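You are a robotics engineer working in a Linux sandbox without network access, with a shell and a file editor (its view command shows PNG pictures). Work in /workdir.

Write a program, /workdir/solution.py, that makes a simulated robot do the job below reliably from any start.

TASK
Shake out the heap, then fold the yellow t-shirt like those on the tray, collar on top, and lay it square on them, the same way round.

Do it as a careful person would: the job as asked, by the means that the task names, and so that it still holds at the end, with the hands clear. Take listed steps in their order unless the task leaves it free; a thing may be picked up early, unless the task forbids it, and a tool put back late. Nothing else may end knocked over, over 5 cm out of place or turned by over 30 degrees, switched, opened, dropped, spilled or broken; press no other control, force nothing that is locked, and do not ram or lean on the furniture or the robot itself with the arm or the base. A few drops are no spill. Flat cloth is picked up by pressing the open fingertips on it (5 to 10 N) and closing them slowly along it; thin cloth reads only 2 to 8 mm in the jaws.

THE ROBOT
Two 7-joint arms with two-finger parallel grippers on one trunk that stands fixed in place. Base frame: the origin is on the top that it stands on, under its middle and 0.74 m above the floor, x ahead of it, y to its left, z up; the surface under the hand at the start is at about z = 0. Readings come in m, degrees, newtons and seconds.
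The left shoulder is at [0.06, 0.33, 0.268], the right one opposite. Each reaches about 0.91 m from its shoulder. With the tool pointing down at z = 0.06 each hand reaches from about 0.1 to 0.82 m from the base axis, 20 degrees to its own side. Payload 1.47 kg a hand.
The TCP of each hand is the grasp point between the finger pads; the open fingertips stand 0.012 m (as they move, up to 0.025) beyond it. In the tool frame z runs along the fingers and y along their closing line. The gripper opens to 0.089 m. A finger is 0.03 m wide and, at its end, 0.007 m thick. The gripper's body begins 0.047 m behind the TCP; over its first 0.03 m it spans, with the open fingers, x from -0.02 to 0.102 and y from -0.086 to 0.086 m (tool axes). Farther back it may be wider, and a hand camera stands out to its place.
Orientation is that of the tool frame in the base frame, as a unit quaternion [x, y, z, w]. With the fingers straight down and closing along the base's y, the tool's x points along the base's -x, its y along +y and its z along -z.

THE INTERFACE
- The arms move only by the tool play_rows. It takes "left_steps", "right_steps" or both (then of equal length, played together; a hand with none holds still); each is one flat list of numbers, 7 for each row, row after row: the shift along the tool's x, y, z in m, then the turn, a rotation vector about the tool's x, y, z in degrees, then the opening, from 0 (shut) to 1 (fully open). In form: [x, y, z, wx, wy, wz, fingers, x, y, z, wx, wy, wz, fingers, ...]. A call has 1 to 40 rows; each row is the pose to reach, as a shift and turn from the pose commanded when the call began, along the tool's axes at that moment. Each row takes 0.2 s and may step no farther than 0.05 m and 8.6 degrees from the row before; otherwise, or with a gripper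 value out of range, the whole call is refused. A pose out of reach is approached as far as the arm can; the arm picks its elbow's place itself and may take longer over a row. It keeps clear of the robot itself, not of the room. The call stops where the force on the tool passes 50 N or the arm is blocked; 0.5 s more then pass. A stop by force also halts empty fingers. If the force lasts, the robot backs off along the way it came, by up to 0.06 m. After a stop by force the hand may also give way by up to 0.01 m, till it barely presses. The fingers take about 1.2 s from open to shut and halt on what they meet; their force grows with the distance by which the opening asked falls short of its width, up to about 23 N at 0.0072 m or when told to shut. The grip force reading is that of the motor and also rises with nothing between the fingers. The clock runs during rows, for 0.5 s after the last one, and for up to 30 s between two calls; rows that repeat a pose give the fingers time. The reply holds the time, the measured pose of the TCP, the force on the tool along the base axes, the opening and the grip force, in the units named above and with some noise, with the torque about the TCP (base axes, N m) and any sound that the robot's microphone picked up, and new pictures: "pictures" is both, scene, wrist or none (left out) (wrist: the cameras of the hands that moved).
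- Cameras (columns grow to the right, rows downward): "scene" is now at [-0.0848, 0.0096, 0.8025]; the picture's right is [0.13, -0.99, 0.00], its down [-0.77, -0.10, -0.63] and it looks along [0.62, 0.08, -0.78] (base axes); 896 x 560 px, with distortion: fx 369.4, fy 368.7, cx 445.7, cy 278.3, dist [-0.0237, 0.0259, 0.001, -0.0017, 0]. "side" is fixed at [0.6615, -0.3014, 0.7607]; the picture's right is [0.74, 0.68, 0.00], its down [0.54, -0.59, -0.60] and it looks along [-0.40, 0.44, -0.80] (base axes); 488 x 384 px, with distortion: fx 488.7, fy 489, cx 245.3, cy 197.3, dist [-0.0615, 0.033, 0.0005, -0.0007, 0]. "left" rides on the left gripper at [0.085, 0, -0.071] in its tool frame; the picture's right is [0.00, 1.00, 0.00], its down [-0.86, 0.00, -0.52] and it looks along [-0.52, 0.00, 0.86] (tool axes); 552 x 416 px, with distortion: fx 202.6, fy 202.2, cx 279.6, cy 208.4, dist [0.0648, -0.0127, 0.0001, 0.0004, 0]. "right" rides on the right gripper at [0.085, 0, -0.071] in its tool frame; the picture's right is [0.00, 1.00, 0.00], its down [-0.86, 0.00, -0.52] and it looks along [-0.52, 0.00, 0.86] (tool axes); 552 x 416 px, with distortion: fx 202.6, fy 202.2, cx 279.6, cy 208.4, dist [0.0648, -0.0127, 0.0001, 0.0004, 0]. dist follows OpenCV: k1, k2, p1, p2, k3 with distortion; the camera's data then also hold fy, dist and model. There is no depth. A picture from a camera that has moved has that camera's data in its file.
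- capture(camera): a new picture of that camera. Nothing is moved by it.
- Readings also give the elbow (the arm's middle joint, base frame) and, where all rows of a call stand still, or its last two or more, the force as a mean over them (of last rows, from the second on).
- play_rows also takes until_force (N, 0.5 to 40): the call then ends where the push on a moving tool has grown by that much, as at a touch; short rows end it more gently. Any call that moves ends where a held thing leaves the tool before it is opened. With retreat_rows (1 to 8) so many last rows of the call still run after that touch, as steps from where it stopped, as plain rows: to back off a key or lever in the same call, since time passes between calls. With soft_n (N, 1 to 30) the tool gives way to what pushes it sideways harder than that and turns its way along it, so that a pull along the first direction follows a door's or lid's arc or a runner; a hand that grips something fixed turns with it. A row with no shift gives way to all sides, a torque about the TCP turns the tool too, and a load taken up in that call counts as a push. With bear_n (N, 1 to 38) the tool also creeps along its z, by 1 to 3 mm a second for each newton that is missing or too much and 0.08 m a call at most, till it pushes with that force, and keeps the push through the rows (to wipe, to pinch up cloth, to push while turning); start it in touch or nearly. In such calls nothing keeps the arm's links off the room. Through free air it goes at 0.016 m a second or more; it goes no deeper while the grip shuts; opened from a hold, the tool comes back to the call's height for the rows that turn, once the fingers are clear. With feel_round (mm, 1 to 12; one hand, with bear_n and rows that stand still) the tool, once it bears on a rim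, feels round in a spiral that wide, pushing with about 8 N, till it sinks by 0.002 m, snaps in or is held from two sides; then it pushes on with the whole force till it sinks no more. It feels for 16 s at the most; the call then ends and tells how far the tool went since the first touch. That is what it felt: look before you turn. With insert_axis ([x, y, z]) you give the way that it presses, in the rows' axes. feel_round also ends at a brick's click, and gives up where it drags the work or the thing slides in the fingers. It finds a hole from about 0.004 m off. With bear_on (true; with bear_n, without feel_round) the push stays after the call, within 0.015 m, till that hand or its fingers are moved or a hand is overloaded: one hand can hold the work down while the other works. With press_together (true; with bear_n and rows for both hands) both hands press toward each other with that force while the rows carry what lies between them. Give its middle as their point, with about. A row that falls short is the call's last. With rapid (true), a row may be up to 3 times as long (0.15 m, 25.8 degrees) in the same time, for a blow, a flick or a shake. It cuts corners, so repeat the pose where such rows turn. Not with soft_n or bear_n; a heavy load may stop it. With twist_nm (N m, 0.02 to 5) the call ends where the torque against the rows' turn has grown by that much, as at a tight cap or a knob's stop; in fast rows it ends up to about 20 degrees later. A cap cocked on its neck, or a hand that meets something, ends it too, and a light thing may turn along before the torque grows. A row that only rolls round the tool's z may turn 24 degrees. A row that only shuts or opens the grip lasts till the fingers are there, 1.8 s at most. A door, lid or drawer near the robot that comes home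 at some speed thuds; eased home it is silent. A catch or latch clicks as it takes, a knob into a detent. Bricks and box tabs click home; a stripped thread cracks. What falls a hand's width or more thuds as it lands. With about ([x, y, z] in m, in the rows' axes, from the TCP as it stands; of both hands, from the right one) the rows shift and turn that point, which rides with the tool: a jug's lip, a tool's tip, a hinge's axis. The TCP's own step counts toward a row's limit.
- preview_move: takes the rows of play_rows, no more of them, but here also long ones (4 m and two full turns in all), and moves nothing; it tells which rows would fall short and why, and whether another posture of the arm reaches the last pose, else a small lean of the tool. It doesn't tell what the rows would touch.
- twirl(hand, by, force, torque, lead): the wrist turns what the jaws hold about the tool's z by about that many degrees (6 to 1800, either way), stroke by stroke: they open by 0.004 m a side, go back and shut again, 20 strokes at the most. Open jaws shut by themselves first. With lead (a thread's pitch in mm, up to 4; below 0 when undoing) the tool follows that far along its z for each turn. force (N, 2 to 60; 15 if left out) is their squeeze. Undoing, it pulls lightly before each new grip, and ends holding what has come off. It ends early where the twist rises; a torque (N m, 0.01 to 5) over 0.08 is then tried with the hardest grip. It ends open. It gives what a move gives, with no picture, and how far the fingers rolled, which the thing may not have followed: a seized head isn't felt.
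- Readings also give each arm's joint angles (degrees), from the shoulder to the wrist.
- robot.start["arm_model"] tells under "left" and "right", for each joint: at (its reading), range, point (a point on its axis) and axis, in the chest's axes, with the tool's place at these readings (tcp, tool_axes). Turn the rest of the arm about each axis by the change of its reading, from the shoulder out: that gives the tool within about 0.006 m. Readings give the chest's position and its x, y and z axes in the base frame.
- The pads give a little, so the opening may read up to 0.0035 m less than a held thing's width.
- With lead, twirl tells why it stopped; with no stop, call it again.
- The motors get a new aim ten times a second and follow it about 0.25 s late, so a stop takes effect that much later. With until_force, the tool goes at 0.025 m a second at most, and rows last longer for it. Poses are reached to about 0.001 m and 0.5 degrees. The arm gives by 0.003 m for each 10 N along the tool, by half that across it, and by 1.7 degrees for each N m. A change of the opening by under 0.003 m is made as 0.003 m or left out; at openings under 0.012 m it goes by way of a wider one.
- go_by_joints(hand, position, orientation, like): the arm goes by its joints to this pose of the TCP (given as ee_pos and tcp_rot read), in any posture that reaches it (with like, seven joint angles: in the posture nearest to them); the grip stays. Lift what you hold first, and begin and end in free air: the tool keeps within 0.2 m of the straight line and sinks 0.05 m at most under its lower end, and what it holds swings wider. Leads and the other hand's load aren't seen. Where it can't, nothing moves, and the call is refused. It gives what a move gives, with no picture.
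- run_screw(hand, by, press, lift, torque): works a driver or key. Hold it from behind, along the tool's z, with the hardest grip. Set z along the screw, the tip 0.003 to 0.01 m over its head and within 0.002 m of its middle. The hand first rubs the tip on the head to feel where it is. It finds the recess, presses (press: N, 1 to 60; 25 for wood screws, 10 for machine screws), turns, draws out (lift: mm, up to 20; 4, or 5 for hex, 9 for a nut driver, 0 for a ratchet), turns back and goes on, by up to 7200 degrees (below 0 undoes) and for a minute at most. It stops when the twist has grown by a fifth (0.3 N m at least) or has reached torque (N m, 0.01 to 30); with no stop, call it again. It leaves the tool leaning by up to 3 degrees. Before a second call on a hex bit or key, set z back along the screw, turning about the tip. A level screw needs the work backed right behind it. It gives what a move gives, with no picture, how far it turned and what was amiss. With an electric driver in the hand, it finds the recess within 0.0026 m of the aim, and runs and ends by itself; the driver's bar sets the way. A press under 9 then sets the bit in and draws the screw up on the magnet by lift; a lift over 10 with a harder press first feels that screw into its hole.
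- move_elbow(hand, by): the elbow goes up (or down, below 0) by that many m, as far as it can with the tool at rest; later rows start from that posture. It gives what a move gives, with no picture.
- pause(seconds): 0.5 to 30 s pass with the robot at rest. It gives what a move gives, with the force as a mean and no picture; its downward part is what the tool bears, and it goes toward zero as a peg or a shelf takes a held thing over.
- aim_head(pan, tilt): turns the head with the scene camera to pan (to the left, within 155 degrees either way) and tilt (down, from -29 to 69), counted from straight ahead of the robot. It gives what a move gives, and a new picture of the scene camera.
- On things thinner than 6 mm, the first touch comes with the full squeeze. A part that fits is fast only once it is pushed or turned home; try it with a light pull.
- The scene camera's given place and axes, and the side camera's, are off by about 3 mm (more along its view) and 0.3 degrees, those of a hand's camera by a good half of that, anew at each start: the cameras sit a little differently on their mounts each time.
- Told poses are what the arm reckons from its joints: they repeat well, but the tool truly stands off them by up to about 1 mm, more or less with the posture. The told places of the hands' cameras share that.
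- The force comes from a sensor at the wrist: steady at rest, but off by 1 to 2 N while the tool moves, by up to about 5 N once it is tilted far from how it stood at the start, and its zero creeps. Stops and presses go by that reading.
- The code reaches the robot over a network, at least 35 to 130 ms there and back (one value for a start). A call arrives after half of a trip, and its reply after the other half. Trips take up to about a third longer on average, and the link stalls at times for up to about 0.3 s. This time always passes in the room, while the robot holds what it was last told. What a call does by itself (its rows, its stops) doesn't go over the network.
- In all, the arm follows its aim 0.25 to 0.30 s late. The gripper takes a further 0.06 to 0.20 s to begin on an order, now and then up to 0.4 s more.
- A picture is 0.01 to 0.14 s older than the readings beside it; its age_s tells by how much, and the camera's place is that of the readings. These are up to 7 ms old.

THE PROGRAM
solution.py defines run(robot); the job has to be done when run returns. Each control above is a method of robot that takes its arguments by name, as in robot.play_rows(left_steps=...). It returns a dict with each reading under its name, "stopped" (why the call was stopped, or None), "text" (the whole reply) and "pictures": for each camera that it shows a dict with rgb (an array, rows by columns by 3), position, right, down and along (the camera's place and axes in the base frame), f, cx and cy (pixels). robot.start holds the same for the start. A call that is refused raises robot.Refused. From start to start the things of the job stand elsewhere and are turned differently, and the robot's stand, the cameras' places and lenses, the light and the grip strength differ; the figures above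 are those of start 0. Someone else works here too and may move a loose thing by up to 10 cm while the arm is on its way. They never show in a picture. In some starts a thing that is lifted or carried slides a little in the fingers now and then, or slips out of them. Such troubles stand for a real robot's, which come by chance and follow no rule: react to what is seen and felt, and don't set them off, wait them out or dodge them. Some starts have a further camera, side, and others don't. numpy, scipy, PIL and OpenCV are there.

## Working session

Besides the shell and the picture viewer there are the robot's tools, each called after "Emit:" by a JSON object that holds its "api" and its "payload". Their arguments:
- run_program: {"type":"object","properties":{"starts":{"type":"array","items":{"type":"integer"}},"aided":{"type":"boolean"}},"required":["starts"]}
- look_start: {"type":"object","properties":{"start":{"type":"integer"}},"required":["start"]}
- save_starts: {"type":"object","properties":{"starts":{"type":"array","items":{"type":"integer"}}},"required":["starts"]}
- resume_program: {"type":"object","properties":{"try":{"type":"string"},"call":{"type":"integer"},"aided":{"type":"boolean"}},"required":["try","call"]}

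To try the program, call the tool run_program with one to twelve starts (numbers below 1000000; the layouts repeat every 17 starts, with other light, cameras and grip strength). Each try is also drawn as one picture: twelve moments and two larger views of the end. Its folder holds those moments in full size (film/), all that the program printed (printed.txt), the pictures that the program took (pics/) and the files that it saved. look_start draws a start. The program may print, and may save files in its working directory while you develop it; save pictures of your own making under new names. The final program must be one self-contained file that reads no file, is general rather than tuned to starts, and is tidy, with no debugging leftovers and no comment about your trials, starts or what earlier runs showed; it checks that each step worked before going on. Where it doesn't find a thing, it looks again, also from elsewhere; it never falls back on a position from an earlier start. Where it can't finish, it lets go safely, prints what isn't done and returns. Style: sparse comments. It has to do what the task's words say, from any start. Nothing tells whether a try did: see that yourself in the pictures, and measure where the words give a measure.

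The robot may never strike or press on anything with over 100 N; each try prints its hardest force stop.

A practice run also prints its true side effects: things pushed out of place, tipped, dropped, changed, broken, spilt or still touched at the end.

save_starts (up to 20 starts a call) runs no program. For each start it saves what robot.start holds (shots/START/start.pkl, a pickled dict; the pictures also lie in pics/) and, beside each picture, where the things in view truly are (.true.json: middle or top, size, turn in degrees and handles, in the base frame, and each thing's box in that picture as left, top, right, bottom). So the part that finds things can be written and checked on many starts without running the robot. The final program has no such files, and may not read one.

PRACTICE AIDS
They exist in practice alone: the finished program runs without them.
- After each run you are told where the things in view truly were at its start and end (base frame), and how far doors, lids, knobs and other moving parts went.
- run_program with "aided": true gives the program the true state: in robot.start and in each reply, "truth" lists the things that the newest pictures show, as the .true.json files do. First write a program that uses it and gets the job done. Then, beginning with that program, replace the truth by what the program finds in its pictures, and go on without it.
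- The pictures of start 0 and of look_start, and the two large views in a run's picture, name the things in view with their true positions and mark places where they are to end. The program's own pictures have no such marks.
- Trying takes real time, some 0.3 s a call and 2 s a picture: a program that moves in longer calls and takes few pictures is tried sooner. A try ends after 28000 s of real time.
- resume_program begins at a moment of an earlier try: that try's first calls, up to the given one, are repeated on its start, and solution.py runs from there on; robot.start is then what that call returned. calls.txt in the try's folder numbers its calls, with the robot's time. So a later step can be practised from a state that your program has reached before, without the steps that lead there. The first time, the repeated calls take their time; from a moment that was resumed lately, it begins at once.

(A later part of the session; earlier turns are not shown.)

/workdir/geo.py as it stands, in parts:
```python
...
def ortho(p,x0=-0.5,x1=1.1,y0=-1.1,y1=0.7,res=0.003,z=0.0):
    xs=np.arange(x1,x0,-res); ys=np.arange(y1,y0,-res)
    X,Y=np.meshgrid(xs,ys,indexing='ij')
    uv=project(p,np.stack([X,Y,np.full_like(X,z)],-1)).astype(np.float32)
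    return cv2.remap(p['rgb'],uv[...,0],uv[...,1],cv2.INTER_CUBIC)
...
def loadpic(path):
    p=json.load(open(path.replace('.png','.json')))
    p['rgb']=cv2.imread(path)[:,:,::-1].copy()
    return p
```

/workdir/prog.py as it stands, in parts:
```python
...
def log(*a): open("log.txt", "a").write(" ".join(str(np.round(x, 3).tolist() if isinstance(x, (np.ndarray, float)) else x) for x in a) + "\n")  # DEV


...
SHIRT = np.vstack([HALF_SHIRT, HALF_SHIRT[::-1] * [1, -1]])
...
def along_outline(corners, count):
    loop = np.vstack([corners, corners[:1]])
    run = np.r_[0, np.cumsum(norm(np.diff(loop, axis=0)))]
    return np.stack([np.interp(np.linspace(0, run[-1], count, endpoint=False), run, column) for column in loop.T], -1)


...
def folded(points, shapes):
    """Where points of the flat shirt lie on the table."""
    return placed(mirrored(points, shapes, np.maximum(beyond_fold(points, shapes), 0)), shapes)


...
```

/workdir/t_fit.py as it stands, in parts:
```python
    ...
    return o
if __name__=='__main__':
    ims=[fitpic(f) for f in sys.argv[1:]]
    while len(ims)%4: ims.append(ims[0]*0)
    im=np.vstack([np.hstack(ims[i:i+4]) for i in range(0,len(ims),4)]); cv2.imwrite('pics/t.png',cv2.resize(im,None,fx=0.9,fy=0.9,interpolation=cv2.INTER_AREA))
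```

Emit:
{"api": "run_program", "payload": {"starts": [0,1,2,3,4,5,6,8,10,13,14,16], "aided": true}}

```text
start 0: the program ran to its end; ended at 282 s after 106 calls; force stops 0; side effects: none; picture: runs/021_start0/film.png
truly, at the start (base frame, m): yellow t-shirt middle [0.56, 0.013, 0.038], its own corners (two of the hem, then the upper outer ends) [[0.63, 0.061, 0.002], [0.575, -0.01, 0.002], [0.48, 0.076, 0.001], [0.653, -0.003, 0.001]], the middle of its top edge [0.454, -0.002, 0.001], 17% lying open
truly, at the end (base frame, m): yellow t-shirt middle [0.406, -0.069, 0.008], its own corners (two of the hem, then the upper outer ends) [[0.346, 0.183, 0.002], [0.249, 0.135, 0.002], [0.499, -0.14, 0.001], [0.474, -0.172, 0.016]], the middle of its top edge [0.512, -0.268, 0.002], 56% lying open; folded yellow t-shirt middle [0.488, -0.517, 0.039], turned -42.0 degrees; folded yellow t-shirt middle [0.491, -0.505, 0.018], turned -44.0 degrees; cream parts tray middle [0.49, -0.511, 0.006], turned -43.0 degrees
Not done: the shirt is not folded neatly on the pile

start 1: the program ran to its end; ended at 458 s after 188 calls; force stops 0; side effects: tee tray was pushed out of place; picture: runs/021_start1/film.png
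truly, at the start (base frame, m): yellow t-shirt middle [0.571, -0.273, 0.038], its own corners (two of the hem, then the upper outer ends) [[0.651, -0.302, 0.002], [0.561, -0.299, 0.002], [0.576, -0.172, 0.001], [0.611, -0.359, 0.001]], the middle of its top edge [0.497, -0.195, 0.001], 17% lying open; folded yellow t-shirt middle [0.137, -0.548, 0.039], turned -87.0 degrees; folded yellow t-shirt middle [0.147, -0.541, 0.018], turned -89.0 degrees
truly, at the end (base frame, m): yellow t-shirt middle [0.482, -0.122, 0.06], its own corners (two of the hem, then the upper outer ends) [[0.476, -0.244, 0.054], [0.411, -0.186, 0.054], [0.363, -0.147, 0.057], [0.513, -0.134, 0.073]], the middle of its top edge [0.427, -0.251, 0.071], 33% lying open; folded yellow t-shirt middle [0.482, -0.142, 0.039], turned 152.0 degrees; folded yellow t-shirt middle [0.485, -0.153, 0.018], turned 149.0 degrees; cream parts tray middle [0.481, -0.149, 0.006], turned 150.0 degrees
Not done: the tray is no longer seen

start 2: the program ran to its end; ended at 372 s after 140 calls; force stops 1, the hardest at 50 N; side effects: none; picture: runs/021_start2/film.png
truly, at the start (base frame, m): yellow t-shirt middle [0.532, -0.021, 0.038], its own corners (two of the hem, then the upper outer ends) [[0.581, 0.048, 0.002], [0.554, -0.038, 0.002], [0.436, 0.011, 0.001], [0.625, -0.005, 0.001]], the middle of its top edge [0.437, -0.071, 0.001], 17% lying open; folded yellow t-shirt middle [0.352, -0.426, 0.039], turned -57.0 degrees; folded yellow t-shirt middle [0.36, -0.421, 0.018], turned -60.0 degrees; tea towel middle [0.695, -0.011, 0.635], its own corners [[0.85, -0.156, 0.483], [0.561, 0.144, 0.475], [0.543, 0.128, 0.481], [0.822, -0.162, 0.47]], 6% lying open
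truly, at the end (base frame, m): yellow t-shirt middle [0.204, 0.055, 0.015], its own corners (two of the hem, then the upper outer ends) [[0.238, 0.123, 0.001], [0.06, 0.228, 0.028], [0.051, 0.066, 0.001], [0.35, -0.075, 0.001]], the middle of its top edge [0.26, -0.11, 0.002], 40% lying open; folded yellow t-shirt middle [0.352, -0.426, 0.039], turned -57.0 degrees; folded yellow t-shirt middle [0.36, -0.421, 0.018], turned -60.0 degrees; cream parts tray middle [0.355, -0.421, 0.006], turned -58.0 degrees
Not done: the shirt could not be shaken out flat

start 3: the program ran to its end; ended at 382 s after 148 calls; force stops 0; side effects: none; picture: runs/021_start3/film.png
truly, at the start (base frame, m): yellow t-shirt middle [0.492, 0.102, 0.038], its own corners (two of the hem, then the upper outer ends) [[0.555, 0.162, 0.002], [0.508, 0.08, 0.002], [0.407, 0.158, 0.001], [0.586, 0.093, 0.001]], the middle of its top edge [0.387, 0.078, 0.001], 17% lying open; folded yellow t-shirt middle [0.378, -0.43, 0.039], turned -51.0 degrees; folded yellow t-shirt middle [0.386, -0.426, 0.018], turned -54.0 degrees; cream parts tray middle [0.381, -0.425, 0.006], turned -52.0 degrees
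truly, at the end (base frame, m): yellow t-shirt middle [0.466, -0.042, 0.006], its own corners (two of the hem, then the upper outer ends) [[0.179, -0.06, 0.002], [0.306, 0.198, 0.006], [0.562, -0.089, 0.015], [0.493, -0.211, 0.01]], the middle of its top edge [0.66, -0.13, 0.002], 73% lying open; folded yellow t-shirt middle [0.378, -0.43, 0.039], turned -51.0 degrees; folded yellow t-shirt middle [0.386, -0.426, 0.018], turned -54.0 degrees; cream parts tray middle [0.381, -0.425, 0.006], turned -52.0 degrees
Not done: the shirt could not be shaken out flat

start 4: the program ran to its end; ended at 296 s after 118 calls; force stops 0; side effects: none; picture: runs/021_start4/film.png
truly, at the start (base frame, m): yellow t-shirt middle [0.481, -0.291, 0.038], its own corners (two of the hem, then the upper outer ends) [[0.564, -0.313, 0.002], [0.473, -0.317, 0.002], [0.479, -0.189, 0.001], [0.529, -0.373, 0.001]], the middle of its top edge [0.402, -0.219, 0.001], 17% lying open; tea towel middle [0.584, -0.399, 0.635], its own corners [[0.59, -0.611, 0.483], [0.599, -0.195, 0.475], [0.574, -0.193, 0.481], [0.567, -0.595, 0.47]], 6% lying open
truly, at the end (base frame, m): yellow t-shirt middle [0.386, -0.027, 0.009], its own corners (two of the hem, then the upper outer ends) [[0.363, 0.222, 0.002], [0.28, 0.204, 0.002], [0.463, -0.12, 0.001], [0.415, -0.135, 0.014]], the middle of its top edge [0.443, -0.242, 0.002], 52% lying open; folded yellow t-shirt middle [-0.002, -0.549, 0.039], turned -86.0 degrees; folded yellow t-shirt middle [0.01, -0.542, 0.018], turned -88.0 degrees; cream parts tray middle [0.004, -0.546, 0.006], turned -87.0 degrees
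Not done: the shirt is not folded neatly on the pile

start 5: the program ran to its end; ended at 408 s after 144 calls; force stops 0; side effects: none; picture: runs/021_start5/film.png
truly, at the start (base frame, m): yellow t-shirt middle [0.36, -0.205, 0.038], its own corners (two of the hem, then the upper outer ends) [[0.444, -0.213, 0.002], [0.356, -0.232, 0.002], [0.34, -0.105, 0.001], [0.42, -0.277, 0.001]], the middle of its top edge [0.269, -0.146, 0.001], 17% lying open; tea towel middle [0.534, -0.349, 0.635], its own corners [[0.54, -0.561, 0.483], [0.549, -0.145, 0.475], [0.524, -0.143, 0.481], [0.517, -0.545, 0.47]], 6% lying open
truly, at the end (base frame, m): yellow t-shirt middle [0.339, 0.017, 0.013], its own corners (two of the hem, then the upper outer ends) [[0.301, 0.282, 0.002], [0.258, 0.105, 0.002], [0.329, -0.208, 0.005], [0.405, 0.199, 0.006]], the middle of its top edge [0.452, -0.077, 0.004], 45% lying open; folded yellow t-shirt middle [0.097, -0.607, 0.039], turned -112.0 degrees; folded yellow t-shirt middle [0.107, -0.603, 0.018], turned -115.0 degrees; cream parts tray middle [0.103, -0.606, 0.006], turned -113.0 degrees; tea towel middle [0.534, -0.349, 0.635], its own corners [[0.54, -0.561, 0.483], [0.549, -0.145, 0.475], [0.524, -0.143, 0.481], [0.517, -0.545, 0.47]], 6% lying open
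Not done: the shirt could not be shaken out flat

start 6: the program ran to its end; ended at 274 s after 105 calls; force stops 0; side effects: none; picture: runs/021_start6/film.png
truly, at the start (base frame, m): yellow t-shirt middle [0.536, -0.026, 0.038], its own corners (two of the hem, then the upper outer ends) [[0.617, 0.007, 0.002], [0.544, -0.052, 0.002], [0.473, 0.054, 0.001], [0.622, -0.064, 0.001]], the middle of its top edge [0.428, -0.015, 0.001], 17% lying open; folded yellow t-shirt middle [0.346, -0.415, 0.039], turned -55.0 degrees; folded yellow t-shirt middle [0.356, -0.411, 0.018], turned -58.0 degrees; cream parts tray middle [0.349, -0.41, 0.006], turned -56.0 degrees; tea towel middle [0.695, -0.011, 0.635], its own corners [[0.85, -0.156, 0.483], [0.561, 0.144, 0.475], [0.543, 0.128, 0.481], [0.822, -0.162, 0.47]], 6% lying open
truly, at the end (base frame, m): yellow t-shirt middle [0.408, -0.054, 0.008], its own corners (two of the hem, then the upper outer ends) [[0.207, 0.104, 0.002], [0.173, 0.035, 0.002], [0.513, -0.082, 0.001], [0.518, -0.039, 0.03]], the middle of its top edge [0.607, -0.164, 0.002], 55% lying open; folded yellow t-shirt middle [0.346, -0.415, 0.039], turned -55.0 degrees; folded yellow t-shirt middle [0.356, -0.411, 0.018], turned -58.0 degrees; cream parts tray middle [0.349, -0.41, 0.006], turned -56.0 degrees
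Not done: the shirt is not folded neatly on the pile

start 8: the program ran to its end; ended at 451 s after 146 calls; force stops 0; side effects: none; picture: runs/021_start8/film.png
truly, at the start (base frame, m): yellow t-shirt middle [0.394, -0.218, 0.038], its own corners (two of the hem, then the upper outer ends) [[0.476, -0.241, 0.002], [0.386, -0.244, 0.002], [0.393, -0.116, 0.001], [0.44, -0.301, 0.001]], the middle of its top edge [0.316, -0.144, 0.001], 17% lying open; tea towel middle [0.484, -0.399, 0.635], its own corners [[0.49, -0.611, 0.483], [0.499, -0.195, 0.475], [0.474, -0.193, 0.481], [0.467, -0.595, 0.47]], 6% lying open
truly, at the end (base frame, m): yellow t-shirt middle [0.302, -0.027, 0.007], its own corners (two of the hem, then the upper outer ends) [[0.186, 0.218, 0.002], [0.403, 0.208, 0.025], [0.315, -0.13, 0.017], [0.174, -0.15, 0.001]], the middle of its top edge [0.316, -0.236, 0.004], 71% lying open; tea towel middle [0.484, -0.399, 0.635], its own corners [[0.49, -0.611, 0.483], [0.499, -0.195, 0.475], [0.474, -0.193, 0.481], [0.467, -0.595, 0.47]], 6% lying open
Not done: the shirt could not be shaken out flat

start 10: the program ran to its end; ended at 398 s after 148 calls; force stops 0; side effects: none; picture: runs/021_start10/film.png
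truly, at the start (base frame, m): yellow t-shirt middle [0.397, 0.15, 0.038], its own corners (two of the hem, then the upper outer ends) [[0.449, 0.218, 0.002], [0.419, 0.133, 0.002], [0.302, 0.185, 0.001], [0.491, 0.163, 0.001]], the middle of its top edge [0.301, 0.103, 0.001], 17% lying open; tea towel middle [0.625, 0.06, 0.635], its own corners [[0.779, -0.086, 0.483], [0.49, 0.215, 0.475], [0.472, 0.199, 0.481], [0.751, -0.091, 0.47]], 6% lying open
truly, at the end (base frame, m): yellow t-shirt middle [0.42, -0.095, 0.016], its own corners (two of the hem, then the upper outer ends) [[0.605, -0.165, 0.026], [0.505, -0.138, 0.026], [0.27, -0.023, 0.034], [0.378, -0.128, 0.001]], the middle of its top edge [0.325, 0.028, 0.023], 36% lying open; folded yellow t-shirt middle [0.332, -0.402, 0.039], turned -54.0 degrees; folded yellow t-shirt middle [0.342, -0.399, 0.018], turned -57.0 degrees; cream parts tray middle [0.335, -0.397, 0.006], turned -56.0 degrees
Not done: the shirt could not be shaken out flat

start 13: the program ran to its end; ended at 365 s after 139 calls; force stops 0; side effects: none; picture: runs/021_start13/film.png
truly, at the start (base frame, m): yellow t-shirt middle [0.474, -0.042, 0.038], its own corners (two of the hem, then the upper outer ends) [[0.52, 0.03, 0.002], [0.496, -0.057, 0.002], [0.376, -0.013, 0.001], [0.566, -0.022, 0.001]], the middle of its top edge [0.38, -0.095, 0.001], 17% lying open; folded yellow t-shirt middle [0.385, -0.527, 0.039], turned -43.0 degrees; folded yellow t-shirt middle [0.388, -0.517, 0.018], turned -45.0 degrees; cream parts tray middle [0.387, -0.521, 0.006], turned -44.0 degrees
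truly, at the end (base frame, m): yellow t-shirt middle [0.413, 0.053, 0.009], its own corners (two of the hem, then the upper outer ends) [[0.143, -0.047, 0.003], [0.297, 0.191, 0.01], [0.583, -0.063, 0.001], [0.291, 0.205, 0.013]], the middle of its top edge [0.5, 0.011, 0.011], 43% lying open; folded yellow t-shirt middle [0.385, -0.527, 0.039], turned -43.0 degrees; folded yellow t-shirt middle [0.388, -0.517, 0.018], turned -45.0 degrees; cream parts tray middle [0.387, -0.521, 0.006], turned -44.0 degrees
Not done: the shirt could not be shaken out flat

start 14: the program ran to its end; ended at 234 s after 91 calls; force stops 0; side effects: none; picture: runs/021_start14/film.png
truly, at the start (base frame, m): yellow t-shirt middle [0.548, 0.015, 0.038], its own corners (two of the hem, then the upper outer ends) [[0.621, 0.058, 0.002], [0.561, -0.009, 0.002], [0.473, 0.085, 0.001], [0.639, -0.008, 0.001]], the middle of its top edge [0.44, 0.009, 0.001], 17% lying open; folded yellow t-shirt middle [0.431, -0.542, 0.039], turned -29.0 degrees; folded yellow t-shirt middle [0.429, -0.526, 0.018], turned -31.0 degrees
truly, at the end (base frame, m): yellow t-shirt middle [0.264, -0.267, 0.02], its own corners (two of the hem, then the upper outer ends) [[0.292, -0.347, 0.002], [0.511, -0.415, 0.013], [0.337, -0.294, 0.001], [0.071, -0.223, 0.001]], the middle of its top edge [0.148, -0.157, 0.008], 28% lying open; folded yellow t-shirt middle [0.431, -0.542, 0.039], turned -29.0 degrees; folded yellow t-shirt middle [0.429, -0.526, 0.018], turned -31.0 degrees; cream parts tray middle [0.432, -0.536, 0.006], turned -30.0 degrees
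Not done: the shirt could not be shaken out flat

start 16: the program ran to its end; ended at 215 s after 92 calls; force stops 0; side effects: none; picture: runs/021_start16/film.png
truly, at the start (base frame, m): yellow t-shirt middle [0.338, -0.163, 0.038], its own corners (two of the hem, then the upper outer ends) [[0.421, -0.175, 0.002], [0.329, -0.189, 0.002], [0.338, -0.061, 0.001], [0.383, -0.246, 0.001]], the middle of its top edge [0.26, -0.089, 0.001], 17% lying open; tea towel middle [0.484, -0.399, 0.635], its own corners [[0.49, -0.611, 0.483], [0.499, -0.195, 0.475], [0.474, -0.193, 0.481], [0.467, -0.595, 0.47]], 6% lying open
truly, at the end (base frame, m): yellow t-shirt middle [0.234, -0.318, 0.007], its own corners (two of the hem, then the upper outer ends) [[0.363, -0.278, 0.016], [0.158, -0.024, 0.008], [0.359, -0.195, 0.001], [0.148, -0.592, 0.017]], the middle of its top edge [0.341, -0.461, 0.002], 55% lying open; tea towel middle [0.484, -0.399, 0.635], its own corners [[0.49, -0.611, 0.483], [0.499, -0.195, 0.475], [0.474, -0.193, 0.481], [0.467, -0.595, 0.47]], 6% lying open
Not done: the shirt could not be shaken out flat
```

```bash
cd /workdir; cat > view.py <<'EOF'
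"""view.py RUN starts... : one row per start of the looks, with the grips"""
import sys,glob,re,ast,cv2,numpy as np,os
from geo import *
from prog import folded,along_outline,SHIRT
def events(d):
    pics=sorted(f for f in glob.glob(d+'/pics/*.png') if not os.path.basename(f).startswith('000'))
    calls={int(l.split()[0]):l for l in open(d+'/calls.txt') if l.split() and l.split()[0].isdigit()}
    pics=[f for f in pics if 'capture' in calls.get(int(os.path.basename(f)[:3]),'capture')]
    ev=[];k=0
    for l in open(d+'/log.txt'):
        if l.startswith('  picture'):
            if k<len(pics): ev.append({'f':pics[k],'l':[l]})
            k+=1
        elif ev: ev[-1]['l'].append(l)
    return ev
def tile(e,S=300,half=0.36):
    L=e['l']; g=lambda k:[l for l in L if l.startswith(k)]
    c=ast.literal_eval(re.search(r'\[.*?\]',g('cloth')[-1]).group()); res=2*half/S
    o=ortho(loadpic(e['f']),c[0]-half,c[0]+half,c[1]-half,c[1]+half,res,0.005)[:S,:S,::-1].copy()
    px=lambda p:np.c_[(c[1]+half-np.atleast_2d(p)[:,1])/res,(c[0]+half-np.atleast_2d(p)[:,0])/res].round().astype(np.int32)
    t='a'+g('cloth')[-1].split('area ')[1][:4]
    for l in g('fit'):
        m=re.match(r'fit (\[.*?\]) ([\d.]+)',l)
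        if m:
            t+=' e'+m.group(2)[:4]
            if float(m.group(2))<1: cv2.polylines(o,[px(folded(along_outline(SHIRT,200),np.array(eval(m.group(1)))))],1,(255,120,0),1)
    for l in g('carry')[:1]:
        m=re.match(r'carry (\(.*?\)) from (\[\[.*?\]\]) to (\[.*?\]) travel (\S+)',l); p=np.array(eval(m.group(2))); pl=eval(m.group(3)); t+=' L'+m.group(4)[1:]
        for h,q in zip(eval(m.group(1)),p): cv2.circle(o,px(q)[0],4,(255,0,0) if h=='left' else (0,0,255),-1)
        a=np.array(pl[:2]); cv2.arrowedLine(o,px(a-0.08*np.array([np.cos(np.radians(pl[2])),np.sin(np.radians(pl[2]))]))[0],px(a)[0],(0,130,0),1,tipLength=0.3)
    cv2.putText(o,os.path.basename(e['f'])[:3]+' '+t,(2,14),0,0.48,(0,0,0),3,cv2.LINE_AA); cv2.putText(o,os.path.basename(e['f'])[:3]+' '+t,(2,14),0,0.48,(255,255,255),1,cv2.LINE_AA)
    return o
if __name__=='__main__':
    rows=[]; N=int(os.environ.get('N',9)); A=int(os.environ.get('A',0)); S=min(300,1800//N)
    for n in sys.argv[2:]:
        ev=events(f'runs/{sys.argv[1]}_start{n}'); T=[]
        for i,e in enumerate(ev):
            if any(l.startswith('cloth') for l in e['l']):
                o=tile(e,S); rest=[l for x in ev[i:] for l in x['l']]; nxt=[j for j,l in enumerate(rest) if l.startswith('cloth')]+[len(rest)]*2
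                sb=[l for l in rest[:nxt[1]] if l.startswith('setback')]
                cv2.putText(o,str(n)+' '+(sb[0][8:45].strip() if sb else ''),(2,S-5),0,0.42,(0,0,255),1,cv2.LINE_AA); T.append(o)
        T=T[A:] if A>=0 else T[-N:]
        while T:
            r=T[:N]; T=T[N:] if os.environ.get('W') else []
            rows.append(np.hstack(r+[np.zeros((S,S,3),np.uint8)]*(N-len(r))))
    cv2.imwrite('pics/t.png',np.vstack(rows))
EOF
head -5 runs/021_start0/calls.txt; python3 view.py 021 0 1 2 3 4 5
```

```text
1 1.7 s play_rows
2 5.0 s go_by_joints
3 7.5 s play_rows
4 12.1 s go_by_joints
5 14.5 s aim_head
```

View /workdir/pics/t.png

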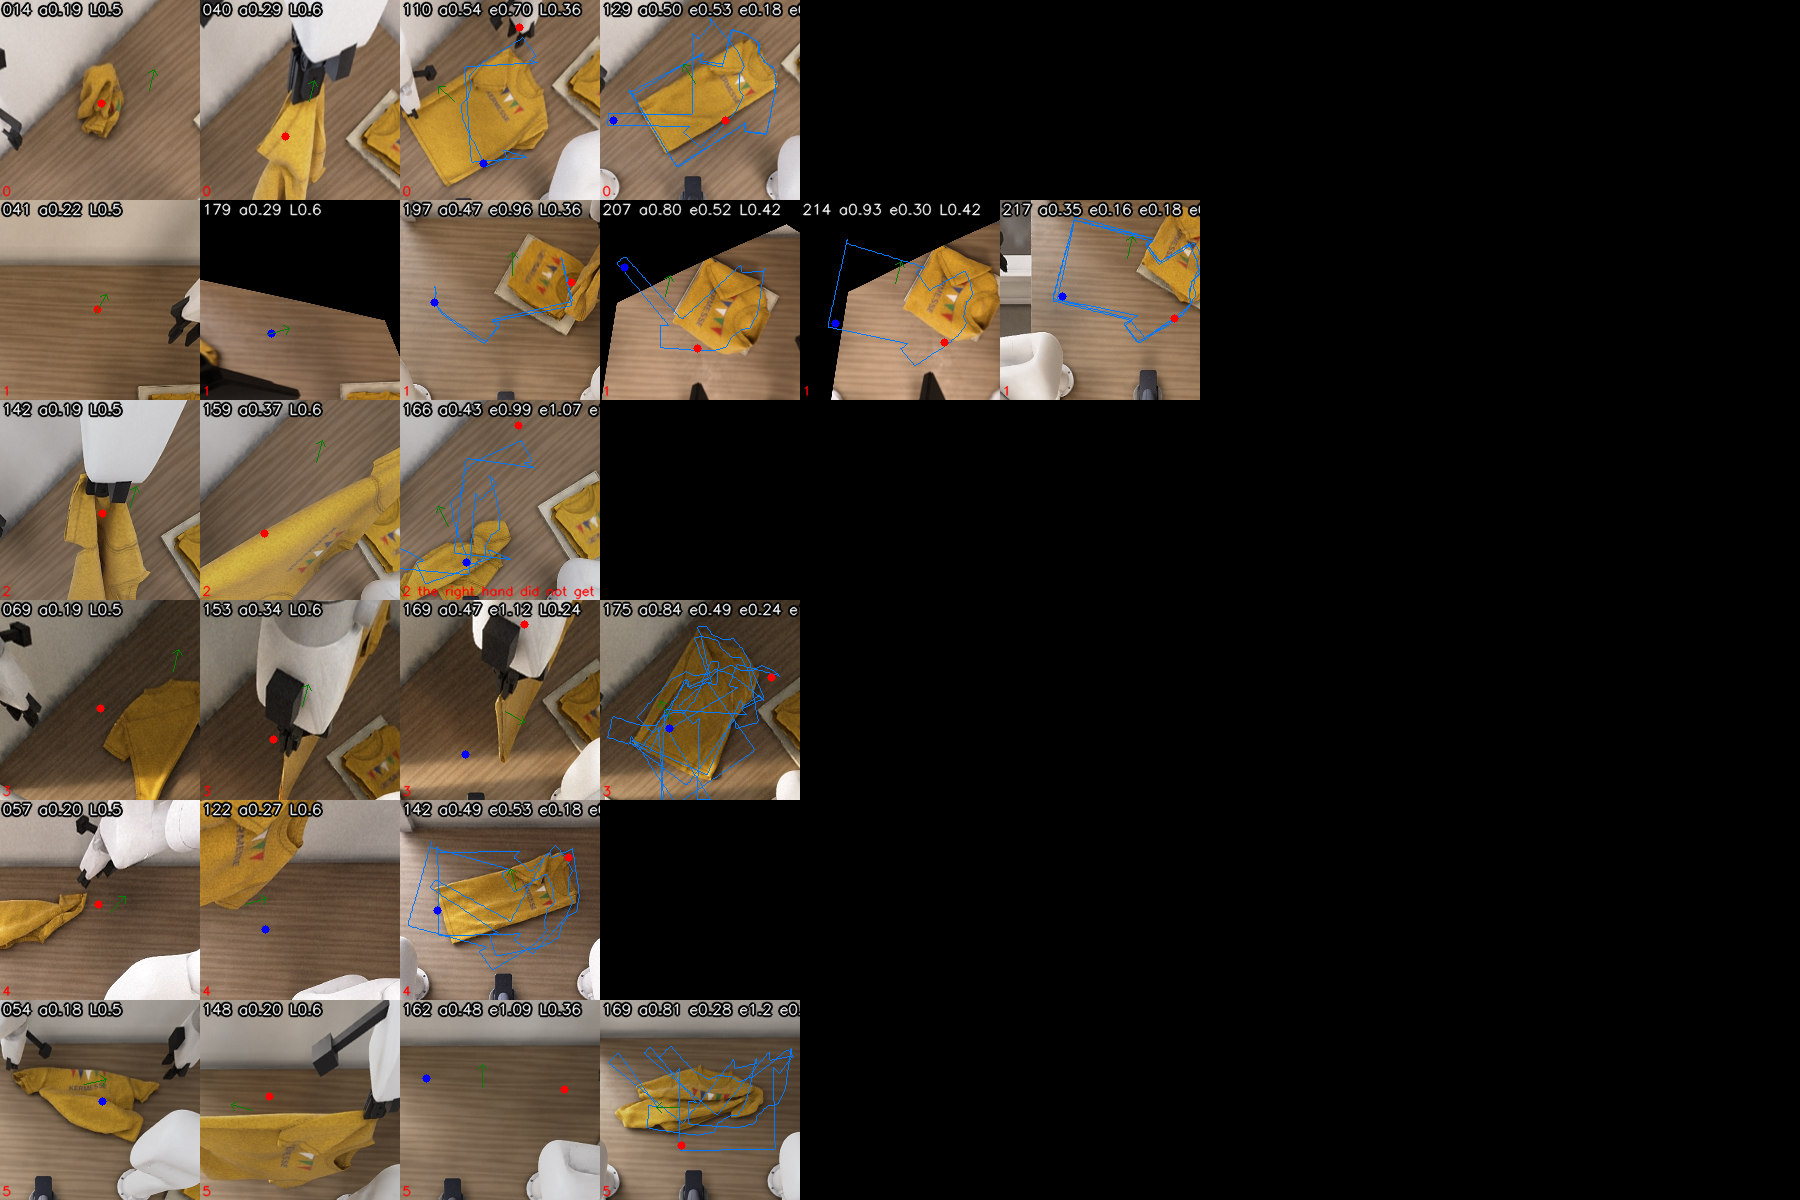

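```bash
cd /workdir; ls runs/021_start0/pics | grep png | tr '\n' ' '; echo; ls runs/021_start1/pics | grep png | tr '\n' ' '; echo;  grep -c picture runs/021_start0/log.txt; grep -n -v play_rows runs/021_start0/calls.txt | tr '\n' ';'; ls runs/021_start0; cat runs/021_start0/pics/014_scene.json | head -c 600
```

```text
000_left.png 000_right.png 000_scene.png 000_side.png 007_scene.png 008_scene.png 009_scene.png 012_right.png 014_scene.png 018_scene.png 024_scene.png 031_scene.png 033_scene.png 040_scene.png 048_scene.png 052_scene.png 061_scene.png 067_scene.png 071_scene.png 079_scene.png 087_scene.png 092_scene.png 100_scene.png 107_scene.png 110_scene.png 117_scene.png 125_left.png 129_scene.png 
000_left.png 000_right.png 000_scene.png 000_side.png 006_scene.png 007_scene.png 008_scene.png 012_right.png 015_scene.png 017_scene.png 023_scene.png 030_scene.png 034_scene.png 041_scene.png 049_scene.png 052_scene.png 061_scene.png 067_scene.png 071_scene.png 080_scene.png 087_scene.png 092_scene.png 100_scene.png 106_scene.png 109_scene.png 117_scene.png 124_scene.png 127_scene.png 135_scene.png 142_scene.png 145_scene.png 151_scene.png 159_left.png 162_scene.png 166_scene.png 173_left.png 179_right.png 182_right.png 191_right.png 193_scene.png 197_scene.png 203_right.png 205_right.png 207_right.png 209_right.png 211_right.png 214_right.png 217_scene.png 
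21
2:2 5.0 s go_by_joints;4:4 12.1 s go_by_joints;5:5 14.5 s aim_head;6:6 16.2 s aim_head;7:7 18.0 s aim_head;9:9 23.4 s capture;11:11 26.9 s capture;13:13 34.0 s go_by_joints;14:14 34.2 s capture;19:19 45.9 s capture;24:24 61.1 s capture;26:26 65.9 s capture;31:31 82.5 s capture;36:36 98.7 s go_by_joints;37:37 98.8 s capture;39:39 110.7 s go_by_joints;40:40 110.8 s capture;47:47 130.4 s capture;52:52 145.8 s capture;54:54 158.4 s go_by_joints;55:55 158.5 s capture;62:62 176.8 s capture;67:67 190.2 s go_by_joints;68:68 191.6 s go_by_joints;69:69 191.7 s capture;71:71 203.2 s go_by_joints;72:72 204.6 s go_by_joints;73:73 204.7 s capture;80:80 222.8 s capture;85:85 235.8 s go_by_joints;86:86 235.9 s capture;88:88 243.4 s go_by_joints;89:89 243.6 s capture;95:95 258.8 s capture;101:101 276.4 s go_by_joints;102:102 276.6 s capture;106:106 282.2 s capture;calls.txt
film
film.png
log.txt
pics
printed.txt
solution.py
{"position": [-0.0934, -0.0001, 0.7916], "right": [-0.0015, -1.0, 0.0], "down": [-0.8658, 0.0013, -0.5004], "along": [0.5004, -0.0007, -0.8658], "f": 369.4, "cx": 445.7, "cy": 278.3, "fy": 368.7, "dist": [-0.0237, 0.0259, 0.001, -0.0017, 0], "model": "radial", "age_s": 0.022}
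```

```bash
cd /workdir; python3 - <<'EOF'
s=open('view.py').read()
a=s.index("    calls={int"); b=s.index("    ev=[];k=0")
s=s[:a]+"""    calls=[l for l in open(d+'/calls.txt') if 'capture' in l or 'aim_head' in l]
    calls=calls[len(calls)-len(pics):]
    num={f:l.split()[0] for f,l in zip(pics,calls)}
    pics=[f for f,l in zip(pics,calls) if 'capture' in l]
"""+s[b:]
s=s.replace("ev.append({'f':pics[k],'l':[l]})","ev.append({'f':pics[k],'l':[l],'n':num[pics[k]]})").replace("os.path.basename(e['f'])[:3]+' '+t","e['n']+' '+t")
open('view.py','w').write(s)
EOF
python3 view.py 021 0 1 2 3 4 5
```

```text
(no output)
```

View /workdir/pics/t.png

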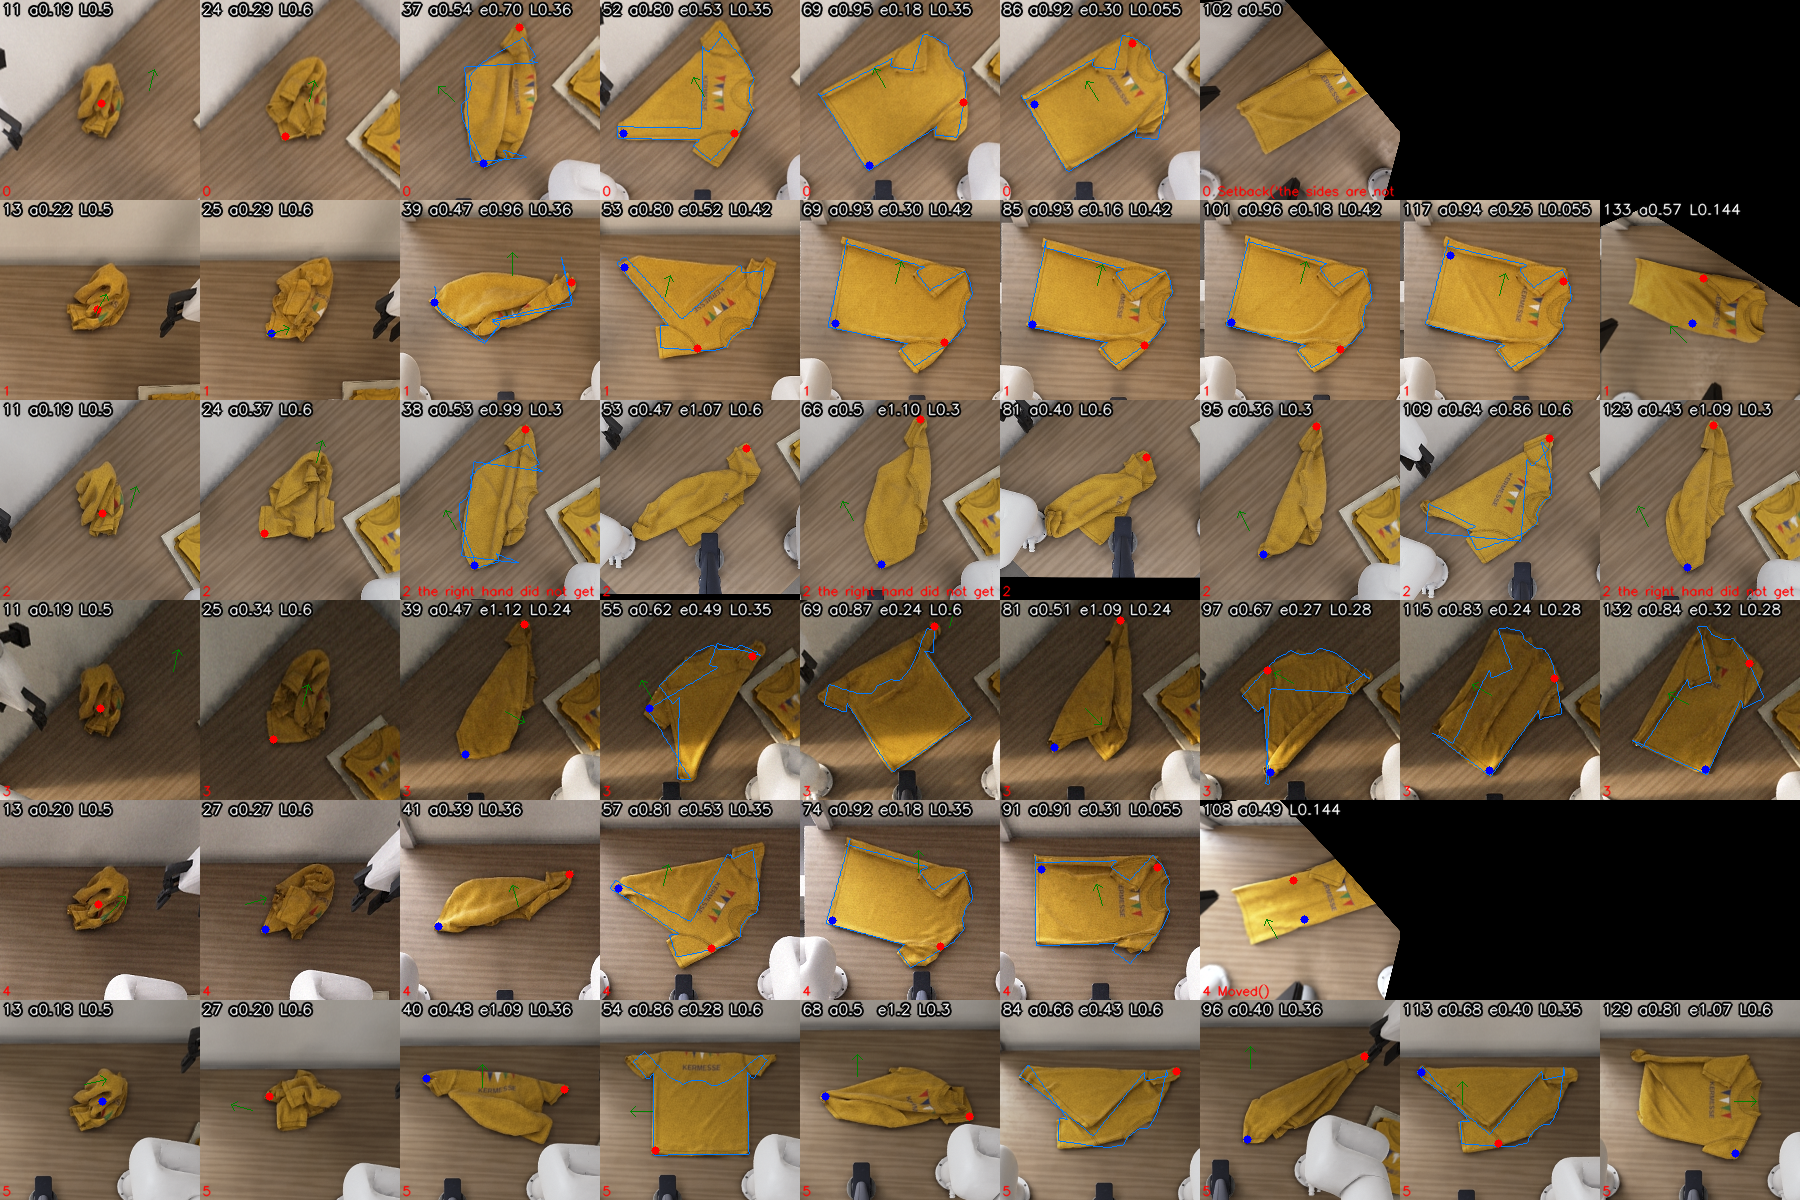

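```bash
cd /workdir; python3 view.py 021 6 8 10 13 14 16; grep -h -A1 "short" runs/021_start*/log.txt | cut -c1-500 | head -20
```

```text
short left [0.027, 0.007, -0.003, -360.993, 4.913, 2.86] t: 120.5
left_ee_pos: [0.0919, -0.1381, 0.4208]
--
left hand out of reach, approached as far as the arm can: row 19 (row 19: the arm would meet the other arm; short by 0.024 m and 6.0 degrees)
right_ee_pos: [0.4808, -0.3898, 0.4194]
--
short left [-0.0, -0.001, 0.128, 0.414, -0.084, -0.087] t: 121.5
left_ee_pos: [0.0918, -0.1388, 0.3517]
--
left hand out of reach, approached as far as the arm can: row 2 (row 2: the arm would meet the other arm; short by 0.01 m and 0.0 degrees)
right_ee_pos: [0.4806, -0.3897, 0.3417]
--
short right [0.0, -0.0, -0.117, 0.0, 0.0, 0.0] t: 196.1
left_ee_pos: [0.0413, -0.1282, 0.3338]
--
left hand out of reach, approached as far as the arm can: row 1 (row 1: the arm would meet the other arm; short by 0.031 m and 0.0 degrees)
right_ee_pos: [0.5088, -0.406, 0.3027]
--
short left [0.0, -0.0, 0.111, 0.0, -0.027, -0.16] t: 197.0
left_ee_pos: [0.0418, -0.1285, 0.334]
```

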